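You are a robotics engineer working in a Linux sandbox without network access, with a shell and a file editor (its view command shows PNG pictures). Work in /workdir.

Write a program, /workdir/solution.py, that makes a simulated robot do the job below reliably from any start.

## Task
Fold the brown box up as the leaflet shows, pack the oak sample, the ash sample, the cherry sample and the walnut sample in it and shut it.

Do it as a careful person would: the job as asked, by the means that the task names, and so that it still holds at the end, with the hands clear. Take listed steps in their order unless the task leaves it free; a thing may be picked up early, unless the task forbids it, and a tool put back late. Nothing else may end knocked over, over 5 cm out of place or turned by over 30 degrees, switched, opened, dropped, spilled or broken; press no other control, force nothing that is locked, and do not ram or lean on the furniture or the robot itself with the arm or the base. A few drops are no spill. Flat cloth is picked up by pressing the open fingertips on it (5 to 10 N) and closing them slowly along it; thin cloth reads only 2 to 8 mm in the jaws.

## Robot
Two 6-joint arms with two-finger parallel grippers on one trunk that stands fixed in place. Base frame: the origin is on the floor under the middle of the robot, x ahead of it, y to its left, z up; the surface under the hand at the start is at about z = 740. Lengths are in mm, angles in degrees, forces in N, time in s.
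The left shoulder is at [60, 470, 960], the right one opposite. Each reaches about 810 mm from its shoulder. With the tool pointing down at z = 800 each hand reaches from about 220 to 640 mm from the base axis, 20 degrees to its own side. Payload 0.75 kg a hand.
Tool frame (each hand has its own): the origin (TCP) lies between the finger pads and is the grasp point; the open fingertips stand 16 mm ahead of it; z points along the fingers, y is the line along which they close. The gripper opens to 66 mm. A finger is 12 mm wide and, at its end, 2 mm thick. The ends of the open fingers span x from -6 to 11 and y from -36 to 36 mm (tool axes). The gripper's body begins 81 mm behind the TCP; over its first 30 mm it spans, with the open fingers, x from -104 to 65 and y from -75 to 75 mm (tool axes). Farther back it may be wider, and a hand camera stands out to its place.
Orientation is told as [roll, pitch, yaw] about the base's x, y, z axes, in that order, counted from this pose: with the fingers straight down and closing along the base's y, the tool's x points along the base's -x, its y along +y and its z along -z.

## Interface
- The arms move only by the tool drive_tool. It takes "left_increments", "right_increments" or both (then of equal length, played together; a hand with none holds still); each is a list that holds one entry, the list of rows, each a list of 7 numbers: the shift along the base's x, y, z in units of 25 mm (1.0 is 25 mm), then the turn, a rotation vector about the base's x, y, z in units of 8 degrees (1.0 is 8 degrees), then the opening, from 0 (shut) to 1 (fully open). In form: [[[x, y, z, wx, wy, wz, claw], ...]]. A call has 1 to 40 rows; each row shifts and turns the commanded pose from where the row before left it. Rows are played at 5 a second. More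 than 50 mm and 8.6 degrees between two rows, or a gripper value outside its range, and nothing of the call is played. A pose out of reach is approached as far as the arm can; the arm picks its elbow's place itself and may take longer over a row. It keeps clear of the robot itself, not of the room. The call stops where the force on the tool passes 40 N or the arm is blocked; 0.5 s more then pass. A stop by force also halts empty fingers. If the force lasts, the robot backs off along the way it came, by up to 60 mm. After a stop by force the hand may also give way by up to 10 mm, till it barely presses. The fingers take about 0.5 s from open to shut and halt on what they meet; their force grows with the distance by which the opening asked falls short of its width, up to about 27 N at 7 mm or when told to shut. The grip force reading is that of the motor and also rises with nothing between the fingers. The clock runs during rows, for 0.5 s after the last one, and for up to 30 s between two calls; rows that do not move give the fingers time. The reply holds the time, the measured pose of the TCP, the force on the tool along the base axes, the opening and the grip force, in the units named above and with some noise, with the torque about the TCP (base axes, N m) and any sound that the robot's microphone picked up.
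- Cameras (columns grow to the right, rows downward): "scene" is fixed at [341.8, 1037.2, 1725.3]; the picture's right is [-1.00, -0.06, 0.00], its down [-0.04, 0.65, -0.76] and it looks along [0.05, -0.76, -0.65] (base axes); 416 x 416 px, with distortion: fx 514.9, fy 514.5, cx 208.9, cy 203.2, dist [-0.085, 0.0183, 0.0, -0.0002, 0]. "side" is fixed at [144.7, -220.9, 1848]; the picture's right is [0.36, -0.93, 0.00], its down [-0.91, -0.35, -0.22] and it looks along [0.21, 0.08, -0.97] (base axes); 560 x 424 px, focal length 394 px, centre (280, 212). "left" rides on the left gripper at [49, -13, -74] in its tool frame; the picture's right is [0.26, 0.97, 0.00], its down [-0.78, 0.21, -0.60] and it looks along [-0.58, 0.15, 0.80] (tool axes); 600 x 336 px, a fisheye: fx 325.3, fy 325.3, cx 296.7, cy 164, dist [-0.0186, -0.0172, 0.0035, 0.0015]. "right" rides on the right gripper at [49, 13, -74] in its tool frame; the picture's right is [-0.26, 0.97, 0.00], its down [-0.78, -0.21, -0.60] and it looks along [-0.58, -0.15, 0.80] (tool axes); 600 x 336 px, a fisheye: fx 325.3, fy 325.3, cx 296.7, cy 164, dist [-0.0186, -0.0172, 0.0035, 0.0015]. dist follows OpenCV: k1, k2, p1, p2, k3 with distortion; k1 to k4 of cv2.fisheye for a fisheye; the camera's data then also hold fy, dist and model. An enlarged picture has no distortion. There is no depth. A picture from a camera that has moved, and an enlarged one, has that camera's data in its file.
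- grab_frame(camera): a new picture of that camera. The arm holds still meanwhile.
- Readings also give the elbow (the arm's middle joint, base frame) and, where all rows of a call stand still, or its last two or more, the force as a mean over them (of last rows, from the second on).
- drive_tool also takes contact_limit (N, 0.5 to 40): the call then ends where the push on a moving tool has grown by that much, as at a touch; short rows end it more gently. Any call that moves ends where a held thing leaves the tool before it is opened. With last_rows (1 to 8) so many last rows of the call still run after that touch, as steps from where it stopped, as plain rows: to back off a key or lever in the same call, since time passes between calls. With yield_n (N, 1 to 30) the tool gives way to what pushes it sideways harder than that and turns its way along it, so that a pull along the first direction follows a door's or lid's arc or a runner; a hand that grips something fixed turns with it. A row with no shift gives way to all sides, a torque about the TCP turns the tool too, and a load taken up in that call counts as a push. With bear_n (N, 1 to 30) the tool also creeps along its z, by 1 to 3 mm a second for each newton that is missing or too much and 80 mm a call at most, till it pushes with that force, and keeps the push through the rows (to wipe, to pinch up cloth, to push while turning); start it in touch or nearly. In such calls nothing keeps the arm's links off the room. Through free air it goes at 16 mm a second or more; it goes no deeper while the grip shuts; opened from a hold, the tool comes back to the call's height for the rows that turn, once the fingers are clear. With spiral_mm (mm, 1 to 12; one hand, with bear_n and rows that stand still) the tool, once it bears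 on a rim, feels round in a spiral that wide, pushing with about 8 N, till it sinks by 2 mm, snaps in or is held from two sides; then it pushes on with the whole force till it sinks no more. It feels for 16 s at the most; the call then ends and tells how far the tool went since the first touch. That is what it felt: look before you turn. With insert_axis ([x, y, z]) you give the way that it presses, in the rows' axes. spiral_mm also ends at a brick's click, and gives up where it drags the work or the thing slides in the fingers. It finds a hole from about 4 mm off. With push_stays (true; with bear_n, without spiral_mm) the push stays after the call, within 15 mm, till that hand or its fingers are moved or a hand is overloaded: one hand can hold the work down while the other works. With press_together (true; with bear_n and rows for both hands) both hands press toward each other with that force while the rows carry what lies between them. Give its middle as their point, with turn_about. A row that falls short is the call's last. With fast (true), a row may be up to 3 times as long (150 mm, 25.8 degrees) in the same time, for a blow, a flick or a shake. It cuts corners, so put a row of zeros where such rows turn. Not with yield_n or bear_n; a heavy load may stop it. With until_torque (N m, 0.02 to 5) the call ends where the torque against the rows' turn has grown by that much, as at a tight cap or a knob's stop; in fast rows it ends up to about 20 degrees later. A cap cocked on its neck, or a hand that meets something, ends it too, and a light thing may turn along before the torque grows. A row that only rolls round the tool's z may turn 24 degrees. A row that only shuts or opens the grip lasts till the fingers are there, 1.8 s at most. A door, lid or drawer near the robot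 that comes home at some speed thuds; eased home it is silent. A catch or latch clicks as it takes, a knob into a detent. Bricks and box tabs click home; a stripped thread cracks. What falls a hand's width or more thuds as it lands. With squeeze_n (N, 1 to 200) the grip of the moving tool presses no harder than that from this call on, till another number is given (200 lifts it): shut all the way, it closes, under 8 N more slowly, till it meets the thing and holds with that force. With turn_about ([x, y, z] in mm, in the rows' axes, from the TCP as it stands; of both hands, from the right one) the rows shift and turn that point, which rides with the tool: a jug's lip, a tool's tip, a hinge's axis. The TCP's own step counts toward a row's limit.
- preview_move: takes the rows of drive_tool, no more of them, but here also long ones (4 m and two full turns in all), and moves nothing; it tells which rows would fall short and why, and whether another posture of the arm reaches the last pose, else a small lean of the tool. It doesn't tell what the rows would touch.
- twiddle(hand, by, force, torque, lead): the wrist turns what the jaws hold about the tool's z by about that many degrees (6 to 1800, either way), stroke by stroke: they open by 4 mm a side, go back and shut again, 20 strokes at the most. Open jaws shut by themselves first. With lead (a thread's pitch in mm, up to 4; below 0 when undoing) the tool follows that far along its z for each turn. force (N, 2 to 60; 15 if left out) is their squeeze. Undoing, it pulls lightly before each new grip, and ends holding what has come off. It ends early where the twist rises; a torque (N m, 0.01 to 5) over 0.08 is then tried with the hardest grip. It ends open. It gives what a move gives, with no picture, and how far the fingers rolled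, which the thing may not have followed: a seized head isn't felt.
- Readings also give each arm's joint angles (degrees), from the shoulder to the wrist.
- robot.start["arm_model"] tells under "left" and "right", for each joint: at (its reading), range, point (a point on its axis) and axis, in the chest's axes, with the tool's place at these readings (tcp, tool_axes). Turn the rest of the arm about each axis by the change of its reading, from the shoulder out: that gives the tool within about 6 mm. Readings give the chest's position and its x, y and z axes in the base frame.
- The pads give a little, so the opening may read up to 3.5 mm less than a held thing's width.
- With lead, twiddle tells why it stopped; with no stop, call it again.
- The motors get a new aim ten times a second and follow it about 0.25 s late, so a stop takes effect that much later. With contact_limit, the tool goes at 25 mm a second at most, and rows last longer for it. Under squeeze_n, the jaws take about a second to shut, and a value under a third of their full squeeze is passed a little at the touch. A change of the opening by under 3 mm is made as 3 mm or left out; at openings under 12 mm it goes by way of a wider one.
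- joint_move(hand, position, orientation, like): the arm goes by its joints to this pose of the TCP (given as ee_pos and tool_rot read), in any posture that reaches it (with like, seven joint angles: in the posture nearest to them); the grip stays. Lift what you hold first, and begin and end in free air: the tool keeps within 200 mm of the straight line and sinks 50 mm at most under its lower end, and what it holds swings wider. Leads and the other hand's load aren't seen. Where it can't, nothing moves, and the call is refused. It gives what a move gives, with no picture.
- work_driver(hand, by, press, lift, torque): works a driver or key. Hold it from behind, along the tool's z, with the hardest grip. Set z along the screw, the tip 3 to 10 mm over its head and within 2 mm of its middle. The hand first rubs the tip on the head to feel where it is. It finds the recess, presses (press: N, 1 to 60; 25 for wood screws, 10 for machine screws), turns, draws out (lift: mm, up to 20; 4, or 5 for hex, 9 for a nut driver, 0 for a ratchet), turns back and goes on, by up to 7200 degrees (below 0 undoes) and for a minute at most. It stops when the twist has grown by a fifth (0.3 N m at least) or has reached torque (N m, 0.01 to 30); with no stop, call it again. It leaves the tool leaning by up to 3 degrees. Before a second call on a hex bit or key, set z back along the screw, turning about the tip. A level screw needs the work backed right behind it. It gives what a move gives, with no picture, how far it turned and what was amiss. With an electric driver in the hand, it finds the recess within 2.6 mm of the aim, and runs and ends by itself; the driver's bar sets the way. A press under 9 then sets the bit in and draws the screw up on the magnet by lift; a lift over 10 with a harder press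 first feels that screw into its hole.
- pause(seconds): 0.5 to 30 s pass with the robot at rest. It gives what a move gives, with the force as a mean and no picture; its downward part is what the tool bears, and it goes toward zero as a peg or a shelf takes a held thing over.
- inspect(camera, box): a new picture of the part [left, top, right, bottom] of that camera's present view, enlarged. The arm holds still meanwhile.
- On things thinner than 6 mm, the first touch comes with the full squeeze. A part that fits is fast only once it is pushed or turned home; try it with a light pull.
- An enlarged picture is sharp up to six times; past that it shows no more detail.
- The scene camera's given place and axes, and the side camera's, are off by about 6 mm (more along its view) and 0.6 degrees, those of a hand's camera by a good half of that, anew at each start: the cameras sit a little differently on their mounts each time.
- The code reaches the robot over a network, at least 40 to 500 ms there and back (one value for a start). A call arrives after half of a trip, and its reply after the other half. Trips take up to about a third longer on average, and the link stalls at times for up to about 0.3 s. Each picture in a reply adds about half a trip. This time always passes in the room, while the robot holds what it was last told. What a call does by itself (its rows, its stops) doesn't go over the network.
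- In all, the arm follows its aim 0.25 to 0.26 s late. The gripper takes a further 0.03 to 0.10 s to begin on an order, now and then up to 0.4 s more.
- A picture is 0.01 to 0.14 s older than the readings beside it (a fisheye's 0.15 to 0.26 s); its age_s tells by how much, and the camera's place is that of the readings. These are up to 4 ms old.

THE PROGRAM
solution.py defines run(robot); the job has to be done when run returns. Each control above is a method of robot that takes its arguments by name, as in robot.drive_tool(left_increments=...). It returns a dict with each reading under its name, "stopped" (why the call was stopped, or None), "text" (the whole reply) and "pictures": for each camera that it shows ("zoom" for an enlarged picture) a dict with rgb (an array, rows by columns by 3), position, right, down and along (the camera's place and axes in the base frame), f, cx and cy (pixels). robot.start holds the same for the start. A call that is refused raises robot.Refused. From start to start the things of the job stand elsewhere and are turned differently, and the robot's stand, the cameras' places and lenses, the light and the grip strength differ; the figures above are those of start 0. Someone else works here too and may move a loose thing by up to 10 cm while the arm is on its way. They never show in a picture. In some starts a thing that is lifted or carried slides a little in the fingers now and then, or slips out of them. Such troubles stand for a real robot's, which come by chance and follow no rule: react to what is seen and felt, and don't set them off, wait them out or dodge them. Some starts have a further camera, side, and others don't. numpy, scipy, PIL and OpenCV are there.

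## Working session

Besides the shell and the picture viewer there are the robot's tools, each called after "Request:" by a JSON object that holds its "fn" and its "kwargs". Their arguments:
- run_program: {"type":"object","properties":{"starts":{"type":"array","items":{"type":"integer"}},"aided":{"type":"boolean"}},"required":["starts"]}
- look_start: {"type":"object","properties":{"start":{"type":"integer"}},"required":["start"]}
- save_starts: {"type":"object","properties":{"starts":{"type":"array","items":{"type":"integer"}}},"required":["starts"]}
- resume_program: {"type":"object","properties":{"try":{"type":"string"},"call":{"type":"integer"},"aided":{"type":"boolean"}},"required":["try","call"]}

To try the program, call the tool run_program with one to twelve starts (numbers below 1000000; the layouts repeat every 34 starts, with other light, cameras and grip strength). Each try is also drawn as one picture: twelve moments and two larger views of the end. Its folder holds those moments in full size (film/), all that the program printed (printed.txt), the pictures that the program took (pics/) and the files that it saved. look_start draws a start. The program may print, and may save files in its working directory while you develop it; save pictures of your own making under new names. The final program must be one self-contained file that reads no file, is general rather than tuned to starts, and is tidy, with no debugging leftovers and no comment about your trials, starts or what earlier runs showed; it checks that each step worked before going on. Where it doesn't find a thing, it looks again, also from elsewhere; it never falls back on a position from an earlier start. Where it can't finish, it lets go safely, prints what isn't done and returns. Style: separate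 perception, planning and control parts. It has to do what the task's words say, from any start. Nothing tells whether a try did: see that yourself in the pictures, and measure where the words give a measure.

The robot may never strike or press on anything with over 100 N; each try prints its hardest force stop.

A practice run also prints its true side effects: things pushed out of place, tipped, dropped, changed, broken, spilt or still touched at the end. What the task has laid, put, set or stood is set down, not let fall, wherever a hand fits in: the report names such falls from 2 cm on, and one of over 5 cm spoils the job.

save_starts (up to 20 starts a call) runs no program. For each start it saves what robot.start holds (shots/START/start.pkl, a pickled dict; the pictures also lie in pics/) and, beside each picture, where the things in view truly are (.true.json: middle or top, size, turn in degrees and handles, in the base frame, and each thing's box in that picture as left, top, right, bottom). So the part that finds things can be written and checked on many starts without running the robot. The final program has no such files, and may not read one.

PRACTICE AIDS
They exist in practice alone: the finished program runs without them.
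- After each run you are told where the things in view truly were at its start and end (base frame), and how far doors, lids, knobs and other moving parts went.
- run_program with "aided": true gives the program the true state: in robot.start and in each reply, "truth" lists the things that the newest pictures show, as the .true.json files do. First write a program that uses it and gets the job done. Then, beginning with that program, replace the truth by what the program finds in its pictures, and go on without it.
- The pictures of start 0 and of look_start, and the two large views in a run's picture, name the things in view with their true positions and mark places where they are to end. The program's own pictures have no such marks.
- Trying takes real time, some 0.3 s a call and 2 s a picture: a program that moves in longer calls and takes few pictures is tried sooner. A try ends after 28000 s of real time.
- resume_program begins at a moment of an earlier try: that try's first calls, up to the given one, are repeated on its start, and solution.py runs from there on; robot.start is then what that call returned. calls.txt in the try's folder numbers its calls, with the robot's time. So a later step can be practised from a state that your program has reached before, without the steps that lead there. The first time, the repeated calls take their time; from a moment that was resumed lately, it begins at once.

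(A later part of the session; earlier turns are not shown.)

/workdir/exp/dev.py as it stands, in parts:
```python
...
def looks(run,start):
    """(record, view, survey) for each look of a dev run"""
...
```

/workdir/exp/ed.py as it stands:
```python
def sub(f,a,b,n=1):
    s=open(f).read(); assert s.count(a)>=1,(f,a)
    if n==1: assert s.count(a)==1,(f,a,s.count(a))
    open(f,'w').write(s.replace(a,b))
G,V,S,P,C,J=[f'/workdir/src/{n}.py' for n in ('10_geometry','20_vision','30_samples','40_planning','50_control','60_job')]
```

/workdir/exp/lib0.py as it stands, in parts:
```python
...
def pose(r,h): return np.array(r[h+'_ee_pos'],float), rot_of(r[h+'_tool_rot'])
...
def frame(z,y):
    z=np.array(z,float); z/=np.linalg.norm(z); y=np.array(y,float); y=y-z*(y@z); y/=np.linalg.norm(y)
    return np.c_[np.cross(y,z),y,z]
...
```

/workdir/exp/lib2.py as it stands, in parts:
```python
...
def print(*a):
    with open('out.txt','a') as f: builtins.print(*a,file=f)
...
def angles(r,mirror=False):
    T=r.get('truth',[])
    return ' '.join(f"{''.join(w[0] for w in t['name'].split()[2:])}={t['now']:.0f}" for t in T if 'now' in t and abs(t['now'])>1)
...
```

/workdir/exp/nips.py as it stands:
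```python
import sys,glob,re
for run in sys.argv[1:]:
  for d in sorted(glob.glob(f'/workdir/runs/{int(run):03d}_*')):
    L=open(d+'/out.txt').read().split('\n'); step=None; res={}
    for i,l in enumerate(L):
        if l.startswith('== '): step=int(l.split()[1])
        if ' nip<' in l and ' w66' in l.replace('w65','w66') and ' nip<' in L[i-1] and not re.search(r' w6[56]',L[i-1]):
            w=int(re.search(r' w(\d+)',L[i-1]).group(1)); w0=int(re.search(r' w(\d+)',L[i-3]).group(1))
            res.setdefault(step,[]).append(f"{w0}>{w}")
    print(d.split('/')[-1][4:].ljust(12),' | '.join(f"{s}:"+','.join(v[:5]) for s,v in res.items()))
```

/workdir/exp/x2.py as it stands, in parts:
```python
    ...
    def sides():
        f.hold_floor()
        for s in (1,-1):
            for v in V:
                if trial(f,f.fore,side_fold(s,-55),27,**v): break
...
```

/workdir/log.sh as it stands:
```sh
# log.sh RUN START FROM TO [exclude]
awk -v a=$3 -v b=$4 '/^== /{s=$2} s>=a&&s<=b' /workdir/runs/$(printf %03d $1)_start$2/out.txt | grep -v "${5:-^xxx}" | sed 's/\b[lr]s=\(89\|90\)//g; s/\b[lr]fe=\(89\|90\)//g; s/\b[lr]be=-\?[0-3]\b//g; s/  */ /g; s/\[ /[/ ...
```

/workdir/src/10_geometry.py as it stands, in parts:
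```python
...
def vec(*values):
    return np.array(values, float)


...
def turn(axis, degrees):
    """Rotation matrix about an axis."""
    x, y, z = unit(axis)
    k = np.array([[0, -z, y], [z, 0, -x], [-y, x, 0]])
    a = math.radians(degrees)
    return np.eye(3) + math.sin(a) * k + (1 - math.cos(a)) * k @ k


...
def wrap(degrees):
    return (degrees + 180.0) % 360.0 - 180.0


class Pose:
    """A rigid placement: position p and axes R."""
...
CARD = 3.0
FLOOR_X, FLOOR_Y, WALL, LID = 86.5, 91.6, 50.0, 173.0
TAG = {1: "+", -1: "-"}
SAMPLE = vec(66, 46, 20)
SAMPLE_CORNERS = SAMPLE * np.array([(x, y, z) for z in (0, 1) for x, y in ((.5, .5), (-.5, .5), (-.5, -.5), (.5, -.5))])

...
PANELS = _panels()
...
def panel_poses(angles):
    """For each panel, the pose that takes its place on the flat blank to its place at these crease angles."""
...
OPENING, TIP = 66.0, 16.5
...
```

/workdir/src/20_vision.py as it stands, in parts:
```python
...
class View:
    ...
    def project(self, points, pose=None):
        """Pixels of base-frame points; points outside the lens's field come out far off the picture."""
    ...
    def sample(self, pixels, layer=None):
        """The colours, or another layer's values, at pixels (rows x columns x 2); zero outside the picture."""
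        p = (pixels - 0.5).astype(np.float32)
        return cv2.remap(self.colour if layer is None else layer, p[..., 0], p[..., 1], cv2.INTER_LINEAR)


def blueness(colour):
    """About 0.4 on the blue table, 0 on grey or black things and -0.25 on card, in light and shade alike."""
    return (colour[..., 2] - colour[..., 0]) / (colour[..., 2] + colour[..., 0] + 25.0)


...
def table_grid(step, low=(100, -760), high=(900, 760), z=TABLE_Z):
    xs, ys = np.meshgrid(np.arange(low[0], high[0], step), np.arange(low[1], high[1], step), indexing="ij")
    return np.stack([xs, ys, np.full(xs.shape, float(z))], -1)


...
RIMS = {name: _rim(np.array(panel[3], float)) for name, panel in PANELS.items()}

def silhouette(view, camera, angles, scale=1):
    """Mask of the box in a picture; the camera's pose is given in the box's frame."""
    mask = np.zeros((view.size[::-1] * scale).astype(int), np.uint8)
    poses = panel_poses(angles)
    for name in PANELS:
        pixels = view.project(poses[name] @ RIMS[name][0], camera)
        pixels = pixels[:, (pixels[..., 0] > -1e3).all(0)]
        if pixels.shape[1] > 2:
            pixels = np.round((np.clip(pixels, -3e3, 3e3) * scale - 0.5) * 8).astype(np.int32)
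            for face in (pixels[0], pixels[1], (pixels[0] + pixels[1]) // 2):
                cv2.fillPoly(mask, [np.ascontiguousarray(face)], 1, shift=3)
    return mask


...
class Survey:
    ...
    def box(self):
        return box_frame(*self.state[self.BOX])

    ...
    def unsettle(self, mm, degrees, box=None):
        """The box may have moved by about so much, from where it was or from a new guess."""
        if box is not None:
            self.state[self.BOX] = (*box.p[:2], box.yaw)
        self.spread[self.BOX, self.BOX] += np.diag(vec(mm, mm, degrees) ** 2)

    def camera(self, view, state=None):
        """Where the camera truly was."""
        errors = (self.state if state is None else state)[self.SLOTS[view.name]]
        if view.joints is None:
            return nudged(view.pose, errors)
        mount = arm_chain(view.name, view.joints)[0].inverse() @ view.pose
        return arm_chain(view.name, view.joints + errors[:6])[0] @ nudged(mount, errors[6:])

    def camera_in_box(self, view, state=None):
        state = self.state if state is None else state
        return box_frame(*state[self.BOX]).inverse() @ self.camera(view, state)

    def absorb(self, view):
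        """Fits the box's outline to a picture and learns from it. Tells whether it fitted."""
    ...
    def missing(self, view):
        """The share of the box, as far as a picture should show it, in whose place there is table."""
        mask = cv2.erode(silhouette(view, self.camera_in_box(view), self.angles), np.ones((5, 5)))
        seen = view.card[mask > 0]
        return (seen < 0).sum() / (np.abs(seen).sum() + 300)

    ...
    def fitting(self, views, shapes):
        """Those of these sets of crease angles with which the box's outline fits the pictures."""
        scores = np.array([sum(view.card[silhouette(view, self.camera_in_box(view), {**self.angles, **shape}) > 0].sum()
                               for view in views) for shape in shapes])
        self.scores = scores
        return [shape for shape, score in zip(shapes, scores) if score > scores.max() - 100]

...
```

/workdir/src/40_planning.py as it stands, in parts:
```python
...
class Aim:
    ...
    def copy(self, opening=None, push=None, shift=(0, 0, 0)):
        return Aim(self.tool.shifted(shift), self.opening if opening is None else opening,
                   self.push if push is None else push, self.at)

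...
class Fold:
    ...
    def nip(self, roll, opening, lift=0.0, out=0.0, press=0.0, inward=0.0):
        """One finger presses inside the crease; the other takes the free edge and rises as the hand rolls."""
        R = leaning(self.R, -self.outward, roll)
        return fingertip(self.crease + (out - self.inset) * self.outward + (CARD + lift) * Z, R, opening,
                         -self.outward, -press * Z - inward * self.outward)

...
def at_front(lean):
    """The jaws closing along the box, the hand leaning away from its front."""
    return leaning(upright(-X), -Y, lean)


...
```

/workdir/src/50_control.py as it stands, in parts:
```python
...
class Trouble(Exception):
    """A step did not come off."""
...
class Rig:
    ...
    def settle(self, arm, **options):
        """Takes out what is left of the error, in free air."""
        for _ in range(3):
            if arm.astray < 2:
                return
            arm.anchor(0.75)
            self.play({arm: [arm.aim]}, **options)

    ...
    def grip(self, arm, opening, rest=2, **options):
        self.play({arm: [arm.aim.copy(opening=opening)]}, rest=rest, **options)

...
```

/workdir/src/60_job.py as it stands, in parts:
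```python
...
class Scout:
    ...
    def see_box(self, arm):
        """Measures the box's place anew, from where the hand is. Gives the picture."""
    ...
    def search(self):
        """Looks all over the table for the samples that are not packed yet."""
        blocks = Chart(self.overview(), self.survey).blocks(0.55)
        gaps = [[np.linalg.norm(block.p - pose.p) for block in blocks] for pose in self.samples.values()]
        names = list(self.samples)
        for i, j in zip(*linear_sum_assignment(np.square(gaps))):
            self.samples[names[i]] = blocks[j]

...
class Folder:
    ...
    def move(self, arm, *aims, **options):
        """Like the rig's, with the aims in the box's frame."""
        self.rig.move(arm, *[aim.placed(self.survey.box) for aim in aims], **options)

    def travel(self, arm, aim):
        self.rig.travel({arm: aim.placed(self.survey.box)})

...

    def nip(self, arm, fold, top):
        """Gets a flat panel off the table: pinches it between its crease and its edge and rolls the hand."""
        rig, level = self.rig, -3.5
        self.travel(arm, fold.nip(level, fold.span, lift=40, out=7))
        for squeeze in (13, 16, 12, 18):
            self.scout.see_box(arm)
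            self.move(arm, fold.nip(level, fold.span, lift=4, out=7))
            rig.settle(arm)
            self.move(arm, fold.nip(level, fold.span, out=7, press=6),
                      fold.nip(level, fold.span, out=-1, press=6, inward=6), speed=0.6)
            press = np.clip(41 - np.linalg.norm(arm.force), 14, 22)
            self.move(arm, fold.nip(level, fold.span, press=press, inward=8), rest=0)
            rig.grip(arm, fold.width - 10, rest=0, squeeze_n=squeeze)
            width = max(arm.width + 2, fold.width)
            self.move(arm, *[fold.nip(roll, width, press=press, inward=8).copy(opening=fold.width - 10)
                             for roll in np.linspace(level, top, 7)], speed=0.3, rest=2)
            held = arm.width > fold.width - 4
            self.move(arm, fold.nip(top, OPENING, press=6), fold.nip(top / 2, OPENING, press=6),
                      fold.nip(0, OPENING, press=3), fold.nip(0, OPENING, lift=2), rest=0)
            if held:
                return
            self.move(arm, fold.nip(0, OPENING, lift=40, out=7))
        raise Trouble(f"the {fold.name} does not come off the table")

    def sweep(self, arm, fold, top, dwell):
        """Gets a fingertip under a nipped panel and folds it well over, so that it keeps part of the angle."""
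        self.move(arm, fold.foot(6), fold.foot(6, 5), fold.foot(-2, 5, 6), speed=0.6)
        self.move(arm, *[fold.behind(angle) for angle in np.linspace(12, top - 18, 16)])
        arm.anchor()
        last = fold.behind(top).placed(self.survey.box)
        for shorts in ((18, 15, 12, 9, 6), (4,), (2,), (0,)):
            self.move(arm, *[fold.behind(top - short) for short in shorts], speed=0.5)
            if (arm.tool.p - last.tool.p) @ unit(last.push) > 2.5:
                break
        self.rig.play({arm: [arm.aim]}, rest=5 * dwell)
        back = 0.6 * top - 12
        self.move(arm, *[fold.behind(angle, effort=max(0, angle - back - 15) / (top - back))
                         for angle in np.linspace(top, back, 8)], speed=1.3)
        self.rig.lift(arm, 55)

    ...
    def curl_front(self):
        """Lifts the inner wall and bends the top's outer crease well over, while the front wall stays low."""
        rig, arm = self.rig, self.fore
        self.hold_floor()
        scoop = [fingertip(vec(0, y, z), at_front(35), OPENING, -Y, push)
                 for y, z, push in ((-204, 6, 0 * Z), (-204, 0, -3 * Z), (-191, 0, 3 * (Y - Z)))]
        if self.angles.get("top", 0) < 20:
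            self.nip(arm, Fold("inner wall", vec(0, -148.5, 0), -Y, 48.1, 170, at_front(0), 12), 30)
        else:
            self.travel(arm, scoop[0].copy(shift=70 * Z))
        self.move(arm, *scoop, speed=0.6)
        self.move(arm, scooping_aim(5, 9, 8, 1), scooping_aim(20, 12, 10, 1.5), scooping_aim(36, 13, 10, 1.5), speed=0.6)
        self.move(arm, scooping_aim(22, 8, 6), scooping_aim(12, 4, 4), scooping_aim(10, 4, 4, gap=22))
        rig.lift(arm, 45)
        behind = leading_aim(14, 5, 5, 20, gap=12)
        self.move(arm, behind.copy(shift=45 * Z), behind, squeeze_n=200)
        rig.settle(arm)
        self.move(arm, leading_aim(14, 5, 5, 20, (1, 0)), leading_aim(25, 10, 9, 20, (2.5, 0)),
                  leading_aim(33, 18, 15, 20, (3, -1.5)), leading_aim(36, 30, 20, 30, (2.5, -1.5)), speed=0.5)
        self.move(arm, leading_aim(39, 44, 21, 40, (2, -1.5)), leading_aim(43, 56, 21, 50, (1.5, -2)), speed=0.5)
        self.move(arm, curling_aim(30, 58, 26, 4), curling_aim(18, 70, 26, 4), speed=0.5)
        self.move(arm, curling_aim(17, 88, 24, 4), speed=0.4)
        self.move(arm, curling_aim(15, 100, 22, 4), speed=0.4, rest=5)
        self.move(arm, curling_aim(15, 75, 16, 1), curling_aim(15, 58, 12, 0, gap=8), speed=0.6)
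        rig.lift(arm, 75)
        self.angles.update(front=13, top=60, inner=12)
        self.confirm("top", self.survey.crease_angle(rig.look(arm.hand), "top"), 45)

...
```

```bash
cd /workdir && python3 - <<'E'
exec(open('exp/ed.py').read())
s=open(J).read()
a=s.index('    def nip(self, arm, fold, top):'); b=s.index('    def sweep(')
s=s[:a]+'''    def nip(self, arm, fold, top, firm=None):
        """Gets a flat panel off the table: pinches it between its crease and its edge and rolls the hand.

        Beyond the firm angle the pinch is light, which makes the nearer of two close creases give.
        """
        rig, level = self.rig, -3.5

        def roll(start, end, inward, **options):
            self.move(arm, *[fold.nip(angle, max(arm.width + 2, fold.width), press=press, inward=inward).copy(opening=shut)
                             for angle in np.linspace(start, end, 7)], rest=2, **options)

        self.travel(arm, fold.nip(level, fold.span, lift=40, out=7))
        for squeeze in (13, 16, 12, 18):
            self.scout.see_box(arm)
            self.move(arm, fold.nip(level, fold.span, lift=4, out=7))
            rig.settle(arm)
            self.move(arm, fold.nip(level, fold.span, out=7, press=6),
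                      fold.nip(level, fold.span, out=-1, press=6, inward=6), speed=0.6)
            press, shut = np.clip(41 - np.linalg.norm(arm.force), 14, 22), fold.width - 10
            self.move(arm, fold.nip(level, fold.span, press=press, inward=8), rest=0)
            rig.grip(arm, shut, rest=0, squeeze_n=squeeze)
            roll(level, firm or top, 8, speed=0.3)
            if firm:
                roll(firm, top, 4.5, speed=0.9, squeeze_n=7)
            held = arm.width > fold.width - 4
            self.move(arm, fold.nip(top, OPENING, press=6), fold.nip(top / 2, OPENING, press=6),
                      fold.nip(0, OPENING, press=3), fold.nip(0, OPENING, lift=2), rest=0)
            if held:
                return
            self.move(arm, fold.nip(0, OPENING, lift=40, out=7))
        raise Trouble(f"the {fold.name} does not come off the table")

'''+s[b:]
open(J,'w').write(s)
sub(J,'at_front(0), 12), 30)','at_front(0), 12), 29, firm=8)')
E
python3 exp/nips.py 65 | cut -c1-150; W=150 ./log.sh 65 472271 4 4 | grep -v "settle\|let_go" | head -60 | cut -c1-110
```

```text
start255240  3:64>59 | 4:64>58 | 8:61>51 | 11:56>51 | 12:54>48 | 13:48>42
start330749  3:64>58 | 4:65>57 | 8:61>56
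== 4 raising the near side real 325 
170 nip<fold_up R[-81 -57 40] e[-1 -2 -3] F[0 -0 1] w63 
 missing right 0.003 | 
 see right True [36. 101. 0.2 0.9] [400.8 -71.1 0.8] [0.5 2.1 -0.2] 
172 nip<fold_up R[-79 -54 7] e[2 1 0] F[-2 -4 2] w63 
174 nip<fold_up R[-78 -54 3] e[-5 1 0] F[-15 -6 17] w61 
175 nip<fold_up R[-77 -54 3] e[-4 1 0] F[-15 -2 29] w61 
181 grip<nip R[-75 -55 4] e[-1 0 1] F[-13 -1 25] w57 
188 nip<fold_up R[-74 -56 3] e[-1 -1 -0] F[-16 -6 26] w54 
191 nip<fold_up R[-72 -53 4] e[1 2 -1] F[1 4 -2] w66 
193 sweep<fold_up R[-139 -54 4] e[-4 1 4] F[-18 -7 20] w64 
196 sweep<fold_up R[-60 -56 34] e[4 -1 1] F[-7 -5 4] w66 
197 sweep<fold_up R[-55 -56 26] e[2 -1 -2] F[-7 -2 8] w66 
198 sweep<fold_up R[-54 -56 25] e[3 -1 -2] F[-8 -0 9] w66 
199 sweep<fold_up R[-53 -56 24] e[3 -1 -2] F[-8 0 11] w66 
200 sweep<fold_up R[-52 -56 23] e[3 -1 -2] F[-11 -1 14] w66 
206 sweep<fold_up R[-51 -56 22] e[4 -1 -3] F[-9 0 12] w66 
208 sweep<fold_up R[-101 -54 37] e[-2 1 -1] F[3 5 -2] w66 
210 lift<sweep R[-102 -54 91] e[-3 1 -3] F[0 0 -4] w66 
212 withdraw<fold_up R[-37 -54 107] e[-3 1 -1] F[-3 -4 0] w66 
 missing right 0.015 | 
 see right True [50. 138. 0.1 2.6] [408. -72.6 1.7] [7.2 -1.5 0.9] 
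 fitting [{'side-': 42}, {'side-': 78}] | 
214 fold_up<raise_side R[-147 -53 71] e[-4 2 -3] F[0 0 0] w66 
218 sweep<fold_up R[-126 -55 3] e[9 0 3] F[-8 -1 10] w65 
221 sweep<fold_up R[-56 -60 34] e[7 -5 1] F[-4 -4 3] w66 
223 sweep<fold_up R[-54 -57 28] e[4 -2 0] F[-7 -2 8] w66 
224 sweep<fold_up R[-53 -57 27] e[3 -2 -0] F[-7 -1 9] w66 
225 sweep<fold_up R[-52 -57 25] e[3 -2 -0] F[-9 -2 11] w66 
226 sweep<fold_up R[-51 -57 24] e[4 -2 -1] F[-9 -3 13] w66 
232 sweep<fold_up R[-50 -57 22] e[5 -2 -3] F[-7 1 8] w66 
234 sweep<fold_up R[-103 -50 39] e[-4 5 0] F[3 3 -2] w66 
236 lift<sweep R[-105 -51 93] e[-6 4 -0] F[-0 0 -4] w66 
237 withdraw<fold_up R[-39 -52 110] e[-5 3 1] F[-4 -5 0] w66 
 missing right 0.014 | 
 see right True [50. 139. 0.1 0.3] [408.4 -72.6 1.8] [0.4 0. 0.1] 
 fitting [{'side-': 0}, {'side-': 44}] | 
While raising the near side: the side- stays at only 44 degrees.
249 recover<attempt L[6 492 128] e[-1 -1 -2] F[4 -1 -2] w66 R[-25 -343 129] e[-5 4 -1] F[5 0 -1] w66 
252 find_box<lay_out L[-46 268 168] e[1 -0 0] F[-1 2 -0] w66 R[-77 -158 212] e[-1 2 -2] F[-3 -3 -1] w66 
 missing left 0.002 | 
 missing right 0.011 | 
 see left True [142. 314. 0.1 0.3] [406.3 -72.2 2.1] [-2.1 0.3 0.3] 
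 see right True [199. 421. 0.2 0.9] [405.5 -72.3 2. ] [-0.9 -0.1 -0.1] 
252 hold<hold_floor 
257 hold<hold_floor L[1 72 27] e[1 0 2] F[-3 3 2] w52 
259 hold<hold_floor L[0 71 7] e[0 -1 1] F[-2 3 3] w49 
260 hold<hold_floor L[1 70 7] e[1 -2 4] F[-3 8 31] w49 
266 fold_up<raise_side R[-142 -56 75] e[1 -1 1] F[-0 -2 1] w66 
269 sweep<fold_up R[-124 -56 3] e[11 -1 3] F[-6 -2 7] w66 
272 sweep<fold_up R[-58 -59 35] e[6 -4 2] F[-5 -3 3] w66 
274 sweep<fold_up R[-55 -56 25] e[2 -1 -3] F[-6 -2 3] w66 
275 sweep<fold_up R[-55 -56 24] e[2 -1 -3] F[-6 -1 7] w66 
276 sweep<fold_up R[-53 -56 23] e[2 -1 -3] F[-7 -0 7] w66 
282 sweep<fold_up R[-53 -56 22] e[3 -1 -4] F[-7 -1 6] w66 
284 sweep<fold_up R[-105 -51 39] e[-6 4 0] F[2 2 -2] w66 
286 lift<sweep R[-105 -50 94] e[-6 5 0] F[1 1 -3] w66 
288 withdraw<fold_up R[-40 -51 110] e[-6 4 1] F[-4 -4 0] w66 
 missing right 0.013 | 
 see right True [50. 140. 0.1 1.3] [408.4 -74. 2.3] [3. -1.7 0.3] Traceback (most recent call last):
  File "/workdir/exp/nips.py", line 8, in <module>
    w=int(re.search(r' w(\d+)',L[i-1]).group(1)); w0=int(re.search(r' w(\d+)',L[i-3]).group(1))
                                                         ^^^^^^^^^^^^^^^^^^^^^^^^^^^^^^^^^^
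AttributeError: 'NoneType' object has no attribute 'group'
```

```bash
cd /workdir && cat > exp/show.py <<'E'
"""show.py RUN START tagregex [i,j,...] : pictures with the believed silhouette"""
exec(open('/workdir/exp/dev.py').read())
L=[x for x in looks(sys.argv[1],sys.argv[2]) if re.search(sys.argv[3],x[0]['tag'])]
print(len(L),[(i,round(l['clock']),l['name'][0]) for i,(l,v,s) in enumerate(L)])
ims=[]
for i in map(int,sys.argv[4].split(',')):
    l,v,s=L[i]; im=v.rgb.copy(); m=silhouette(v,s.camera_in_box(v),s.angles)
    cv2.drawContours(im,cv2.findContours(m,cv2.RETR_EXTERNAL,cv2.CHAIN_APPROX_NONE)[0],-1,(255,0,255),1)
    lay=np.zeros_like(im); lay[v.card>0]=(200,140,60); lay[v.card<0]=(40,90,220)
    ims.append(np.vstack([cv2.resize(x,(600,336)) for x in ((im,lay) if len(sys.argv)>5 else (im,))]))
while len(ims)%3: ims.append(ims[0]*0)
Image.fromarray(np.vstack([np.hstack(ims[i:i+3]) for i in range(0,len(ims),3)])).save('/tmp/m.png')
E
timeout 300 python3 exp/show.py 65 472271 'see_box' 1,2,4 layers
```

```text
9 [(0, 124, 'r'), (1, 165, 'r'), (2, 170, 'r'), (3, 212, 'r'), (4, 237, 'r'), (5, 288, 'r'), (6, 312, 'r'), (7, 363, 'r'), (8, 389, 'r')]
```

View /tmp/m.png

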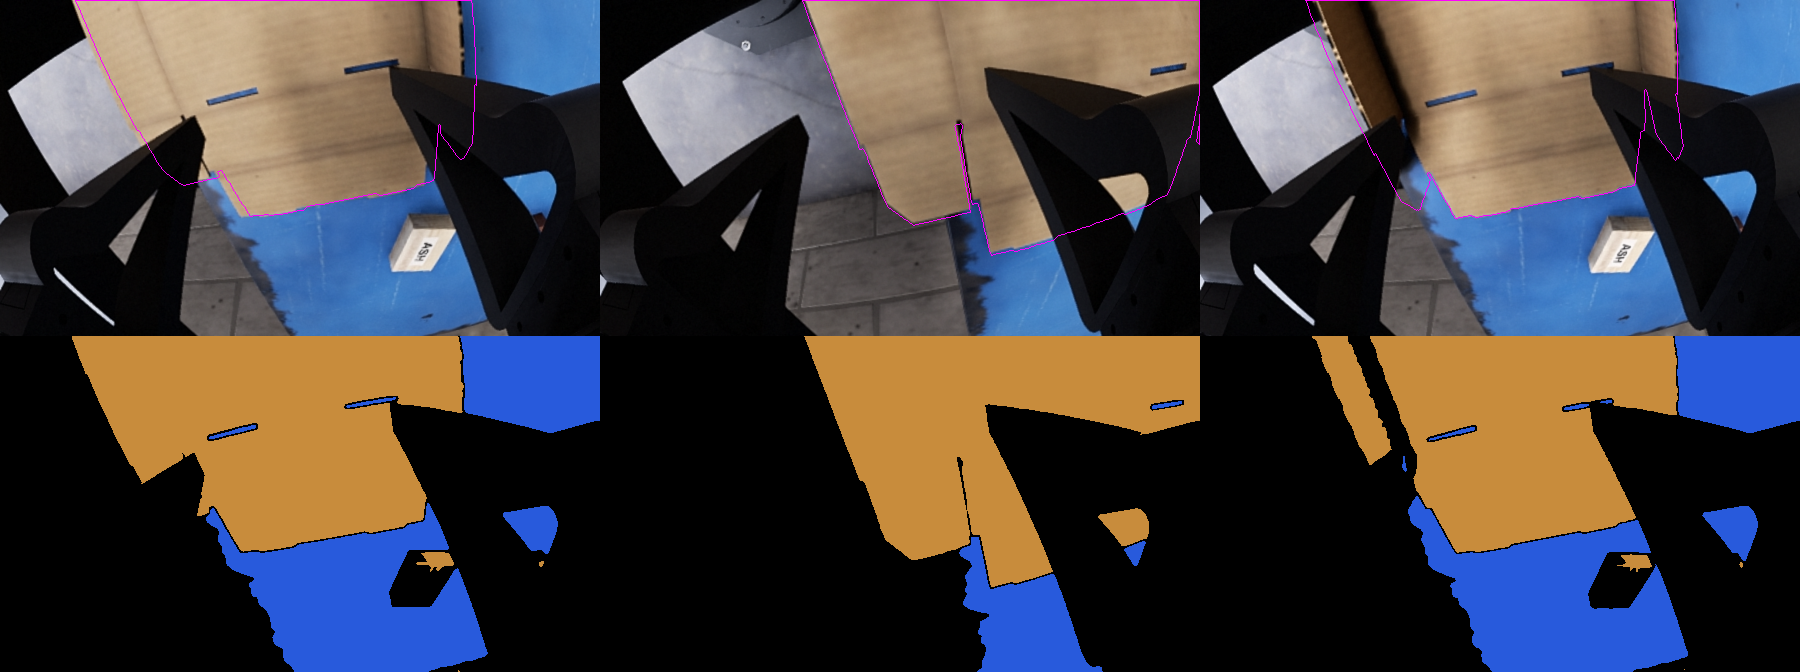

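```bash
cd /workdir && cat > exp/ang.py <<'E'
"""ang.py RUN: measured crease angles with variants"""
exec(open('/workdir/exp/dev.py').read())
def sil(view,camera,angles,names):
    mask = np.zeros((view.size[::-1]).astype(int), np.uint8); poses = panel_poses(angles)
    for name in names:
        pixels = view.project(poses[name] @ RIMS[name][0], camera); pixels = pixels[:, (pixels[..., 0] > -1e3).all(0)]
        if pixels.shape[1] > 2:
            pixels = np.round((np.clip(pixels, -3e3, 3e3) - 0.5) * 8).astype(np.int32)
            for face in (pixels[0], pixels[1], (pixels[0] + pixels[1]) // 2): cv2.fillPoly(mask, [np.ascontiguousarray(face)], 1, shift=3)
    return mask
def ang(s,v,name,names,layer):
    A=np.arange(0,113,2); sc=np.array([layer[sil(v,s.camera_in_box(v),{**s.angles,name:a},names)>0].sum() for a in A]); ok=A[sc>sc.max()-100]; return ok[-1]
NOEARS=[n for n in PANELS if 'ear' not in n]
for d in sorted(glob.glob(f'/workdir/runs/{int(sys.argv[1]):03d}_*')):
    st=d.split('start')[1]; L=looks(sys.argv[1],st); out=''; prev={}; k=0
    for i,(l,v,s) in enumerate(L):
        name=None
        if l['tag']=='see_box<fold_up':
            name=[n for n,a in s.angles.items() if (n,a) in (('side+',86),('side-',86),('wing+',99),('wing-',99),('flap',56))][-1]
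            if i+1<len(L): s.state=L[i+1][2].state
        elif l['tag'].startswith('right_sides'): name=('side-','side+')[k%2]; k+=1
        if name not in ('side-','wing-'): continue
        c=v.colour; bg=(blueness(c)>-0.02)&(c[...,2]>90)&(c[...,0]<235)
        l2=np.where(bg,-1,v.card)
        out+=f" {name}:{ang(s,v,name,PANELS,v.card)}/{ang(s,v,name,NOEARS,v.card)}/{ang(s,v,name,NOEARS,l2)}"
    print(st,int(st)%34,out,flush=True)
E
timeout 550 python3 exp/ang.py 65 > /tmp/a.txt & timeout 550 python3 exp/ang.py 59 > /tmp/b.txt; wait; cat /tmp/a.txt /tmp/b.txt
```

```text
255240 2  side-:86/86/88 side-:88/88/88 wing-:98/98/100
330749 31  side-:86/86/88 side-:88/88/88
331996 20  side-:86/86/86 side-:84/84/84 wing-:100/100/100
387778 8  side-:86/86/88 side-:90/90/90
472271 11  side-:78/88/88 side-:44/92/92 side-:66/92/92 side-:46/92/92 side-:60/92/92 side-:36/92/92
503852 6  side-:88/88/88 side-:88/88/88
504597 3  side-:88/88/88 side-:90/90/90
520952 4  side-:86/86/86 side-:86/86/86
583100 0  side-:86/86/86 side-:88/88/88
599255 5  side-:88/88/88 side-:90/90/90
624349 7  side-:86/86/86 side-:86/86/86 wing-:100/100/102
951287 1  side-:86/88/88 side-:88/88/88 wing-:100/100/100
102053 19  side-:88/88/88 side-:90/90/90 wing-:100/100/100
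10565 25  side-:86/88/88 side-:90/90/90 wing-:98/98/100
1154 32  side-:86/86/88 side-:86/86/86 wing-:96/96/96
1731 31  side-:86/86/88 side-:90/90/90 wing-:102/102/102
2447 33  side-:88/88/88 side-:90/90/90 wing-:100/100/100
26433 15  side-:86/86/86 side-:88/88/88 wing-:100/100/100
306021 21  side-:86/86/86 side-:88/88/88 wing-:100/100/100
3071 11  side-:82/88/88 side-:82/90/90 side-:8/90/90 wing-:106/106/106
357 17  side-:86/86/86 side-:88/88/88 wing-:100/100/100
4440 20  side-:86/86/86 side-:88/88/88
6827 27  side-:88/88/88 side-:90/90/90 wing-:102/102/102
732 18  side-:86/86/86 side-:86/86/88 wing-:100/100/100
```

```bash
cd /workdir && python3 - <<'E'
exec(open('exp/ed.py').read())
sub(V,'''def silhouette(view, camera, angles, scale=1):
    """Mask of the box in a picture; the camera's pose is given in the box's frame."""''','''def silhouette(view, camera, angles, scale=1, names=PANELS):
    """Mask of these panels of the box in a picture; the camera's pose is given in the box's frame."""''')
sub(V,'''    for name in PANELS:
        pixels = view.project(poses[name] @ RIMS[name][0], camera)''','''    for name in names:
        pixels = view.project(poses[name] @ RIMS[name][0], camera)''')
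sub(V,'''        """Those of these sets of crease angles with which the box's outline fits the pictures."""
        scores = np.array([sum(view.card[silhouette(view, self.camera_in_box(view), {**self.angles, **shape}) > 0].sum()
                               for view in views) for shape in shapes])
''','''        """Those of these sets of crease angles with which the box, but for its floppy ears, fits the pictures."""
        outline = partial(silhouette, names=[name for name in PANELS if "ear" not in name])
        scores = np.array([sum(view.card[outline(view, self.camera_in_box(view), {**self.angles, **shape}) > 0].sum()
                               for view in views) for shape in shapes])
''')
E
cat > exp/rect.py <<'E'
exec(open('/workdir/exp/dev.py').read())
ims=[]
for run,st in [(59,s) for s in (357,732,1154,1731,2447,3071,6827,10565,26433,102053,306021)]+[(65,s) for s in (331996,951287,255240,624349)]:
    L=[x for x in looks(run,st) if x[0]['tag']=='see_lid<shut' and x[1].joints is not None]
    l,v,s=L[0]
    g=s.box@(table_grid(0.7,(-105,-105),(105,105),CARD+SAMPLE[2])); ims.append(v.sample(v.project(g,s.camera(v))).astype(np.uint8))
Image.fromarray(np.vstack([np.hstack(ims[i:i+5]) for i in range(0,len(ims),5)])).save('/tmp/m.png')
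E
timeout 500 python3 exp/rect.py
```

```text
(no output)
```

View /tmp/m.png

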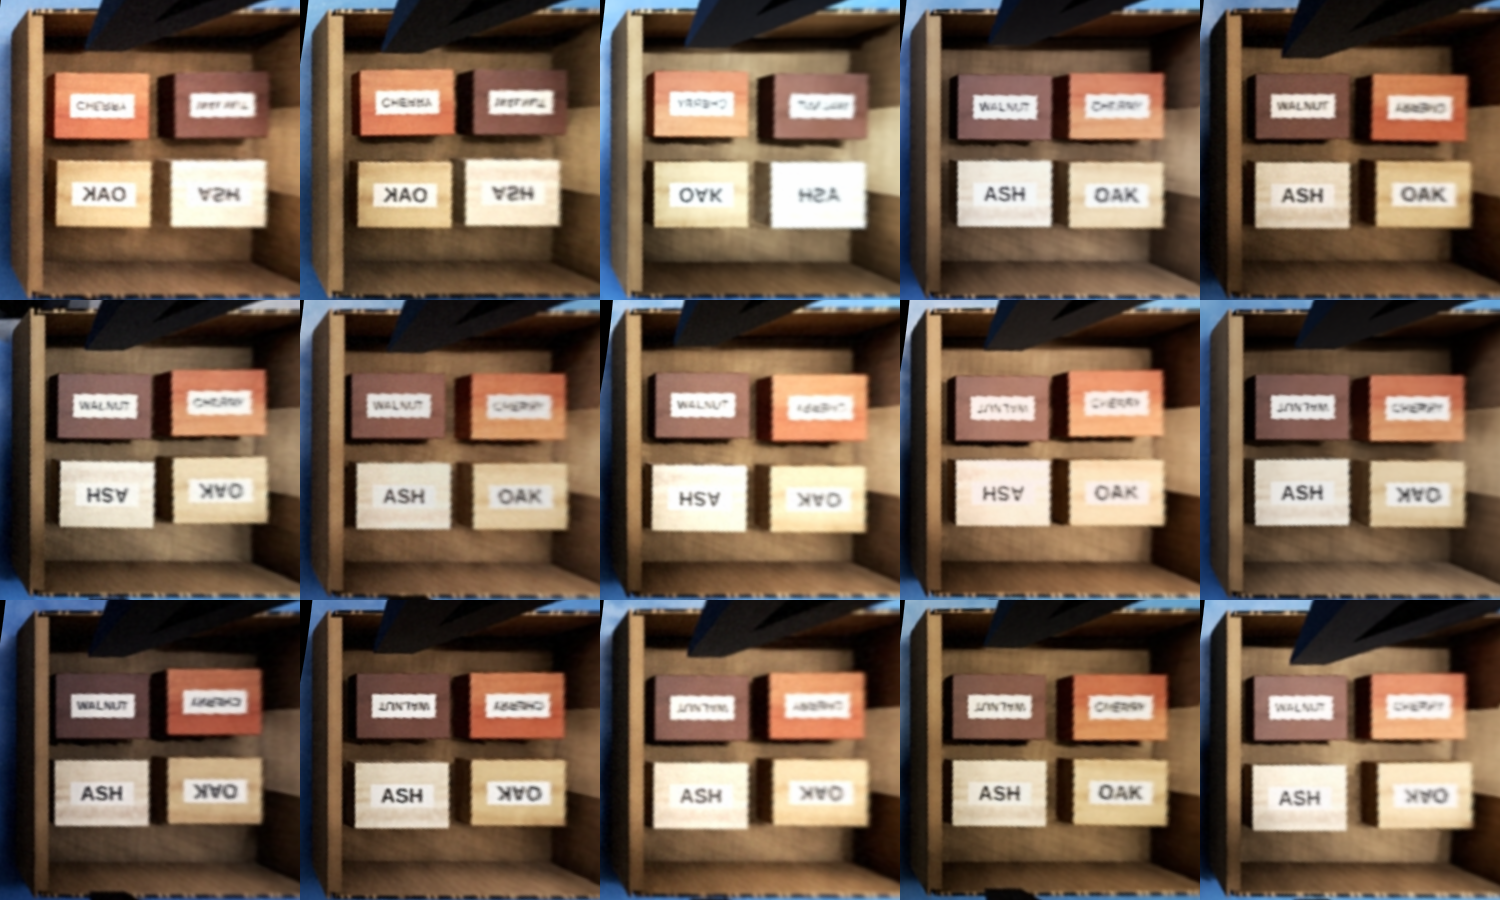

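```bash
cd /workdir && cat >> src/30_samples.py <<'E'


def samples_in_box(view, camera, box):
    """Poses of the samples that lie flat in the box. Each shows as a light label, or in a glare as a light top."""
    grid = box @ table_grid(1, (-FLOOR_X, -FLOOR_Y), (FLOOR_X, FLOOR_Y), CARD + SAMPLE[2])
    blue, found = view.sample(view.project(grid, camera))[..., 2], []
    for level in range(250, 50, -6):
        for contour in cv2.findContours(np.uint8(blue > level), cv2.RETR_EXTERNAL, cv2.CHAIN_APPROX_NONE)[0]:
            (column, row), sides, angle = cv2.minAreaRect(contour)
            middle = grid[round(row), round(column)] - SAMPLE[2] * Z
            if (any(np.abs(np.sort(sides)[::-1] + 1 - size).max() < 3.5 for size in (LABEL, SAMPLE[:2]))
                    and cv2.contourArea(contour) > 0.75 * np.prod(sides)
                    and all(np.linalg.norm(middle - pose.p) > 30 for pose in found)):
                along = box.R @ turn(Z, -angle - 90 * (sides[0] < sides[1])) @ Y
                found.append(Pose(middle, np.column_stack([along, np.cross(Z, along), Z])))
    return found
E
python3 - <<'E'
exec(open('exp/ed.py').read())
sub(G,"SAMPLE = vec(66, 46, 20)\n","SAMPLE, LABEL = vec(66, 46, 20), vec(45, 17)\n")
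E
cat > exp/inbox.py <<'E'
exec(open('/workdir/exp/dev.py').read())
for run in sys.argv[1:]:
  for d in sorted(glob.glob(f'/workdir/runs/{int(run):03d}_*')):
    st=d.split('start')[1]; A=looks(run,st)
    L=[x for x in A if x[0]['tag'].startswith(('see_lid<shut','see_lid<raise')) and x[1].joints is not None]
    if not L: continue
    out=f'{run} {st}'
    for l,v,s in L[:2]:
        F=samples_in_box(v,s.camera(v),s.box); out+=f' | n={len(F)}'
        T=[t for t in l['truth'] or [] if t['name'].endswith('sample')]
        for p in F:
            if T:
                t=min(T,key=lambda t:np.linalg.norm(p.p[:2]-t['centre'][:2])); out+=f" {np.round(p.p[:2]-t['centre'][:2]).astype(int)}{wrap(2*(p.yaw-t['yaw']))/2:.0f}"
    if int(run)>=65:
        out+='\n    entry'
        for l,v,s in [x for x in A if x[0]['tag'].startswith('stow')][::3]:
            b=s.state[36:].copy(); m=s.missing(v); s.unsettle(3,1); ok=s.absorb(v); out+=f' {v.name[0]} {m:.3f} {ok} {s.quality[0]} {s.state[36:]-b}'
    print(out,flush=True)
E
timeout 550 python3 exp/inbox.py 58 65 > /tmp/a.txt & timeout 550 python3 exp/inbox.py 59 > /tmp/b.txt; wait; cat /tmp/a.txt /tmp/b.txt
```

```text
58 1075 | n=0 | n=4 [ 7 10]1 [8 8]1 [5 8]1 [5 8]1
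58 11348 | n=0 | n=4 [0 3]-1 [-1  2]-1 [0 3]-1 [0 2]-1
58 116 | n=0 | n=4 [3 4]1 [3 5]1 [2 5]1 [3 5]1
58 170029 | n=0 | n=4 [-1  1]-1 [-1  2]-1 [0 1]-1 [0 0]-1
58 1722 | n=0 | n=4 [-1  1]0 [0 1]0 [0 2]-1 [-2  1]-1
58 2641 | n=0 | n=4 [0 0]1 [-1  0]-0 [-1 -1]-0 [0 1]1
58 34028 | n=0 | n=4 [-2 -1]-1 [-3 -1]0 [-2 -2]0 [-3 -1]0
58 3424 | n=0 | n=4 [0 2]3 [-1  1]1 [-2  1]1 [-2  1]0
58 355 | n=0 | n=4 [2 8]-0 [2 7]1 [3 8]0 [2 7]1
58 680030 | n=0 | n=4 [-2  3]-0 [-3  2]-0 [-3  2]-0 [-2  3]-0
58 6859 | n=0 | n=4 [-1  1]-0 [-2 -1]1 [-2  0]-0 [-2  0]1
58 699 | n=0 | n=4 [1 5]1 [-1  3]1 [0 1]-0 [0 2]-0
65 255240 | n=0 | n=4
    entry l 0.005 True 120 [ 1.4 -0.  -0.8] r 0.000 True 71 [-1.1 -0.9 -0. ] l 0.016 True 222 [0.9 3.5 0. ] r 0.000 True 69 [-0.6 -1.1 -0. ]
65 331996 | n=0 | n=4
    entry l 0.000 True 119 [-1.  -4.3  1.1] r 0.000 True 56 [ 0.2 -1.2 -0.3] l 0.006 True 182 [-0.7 -2.9  0.7] r 0.000 True 92 [ 0.4 -1.9  0. ]
65 624349 | n=0 | n=4
    entry l 0.001 True 121 [ 0.5 -1.9  0.5] r 0.000 True 36 [-0.1 -0.3  0. ] l 0.020 True 188 [ 0.4  4.3 -0.1] r 0.001 True 69 [ 0.5 -0.4 -0.3]
65 951287 | n=0 | n=4
    entry l 0.000 True 137 [-0.4 -4.3  1. ] r 0.000 True 52 [-0.1  0.1 -0.1] l 0.009 True 204 [ 0.2 -3.8  0.4] r 0.000 True 100 [-0.2  0.9  0.2]
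59 102053 | n=0 | n=4 [0 1]-0 [0 3]2 [0 1]-0 [0 2]-0
59 10565 | n=0 | n=4 [-2  1]0 [-1  1]0 [-3  1]0 [-1  1]0
59 1154 | n=0 | n=4 [0 0]-0 [-1  0]-0 [ 0 -1]-0 [-1 -1]-0
59 1731 | n=0 | n=4 [0 1]0 [ 0 -1]0 [ 0 -1]0 [-1  0]0
59 2447 | n=0 | n=4 [0 1]0 [0 2]1 [-1  3]0 [-2  2]1
59 26433 | n=0 | n=4 [2 6]1 [2 7]0 [2 6]0 [2 7]1
59 306021 | n=0 | n=4 [ 7 10]1 [ 6 10]2 [7 8]2 [5 7]1
59 3071 | n=0 | n=4 [ 8 -3]-0 [ 8 -3]-1 [ 8 -4]-1 [ 7 -4]-1
59 357 | n=0 | n=4 [ 5 -2]-0 [ 7 -2]-1 [ 6 -2]1 [ 5 -2]-0
59 6827 | n=0 | n=4 [-6  3]0 [-7  5]3 [-6  2]0 [-7  2]0
59 732 | n=1 [ -85 -383]-26 | n=4 [-3  2]-1 [-3  1]-0 [-2  3]-0 [-3  2]-0
```

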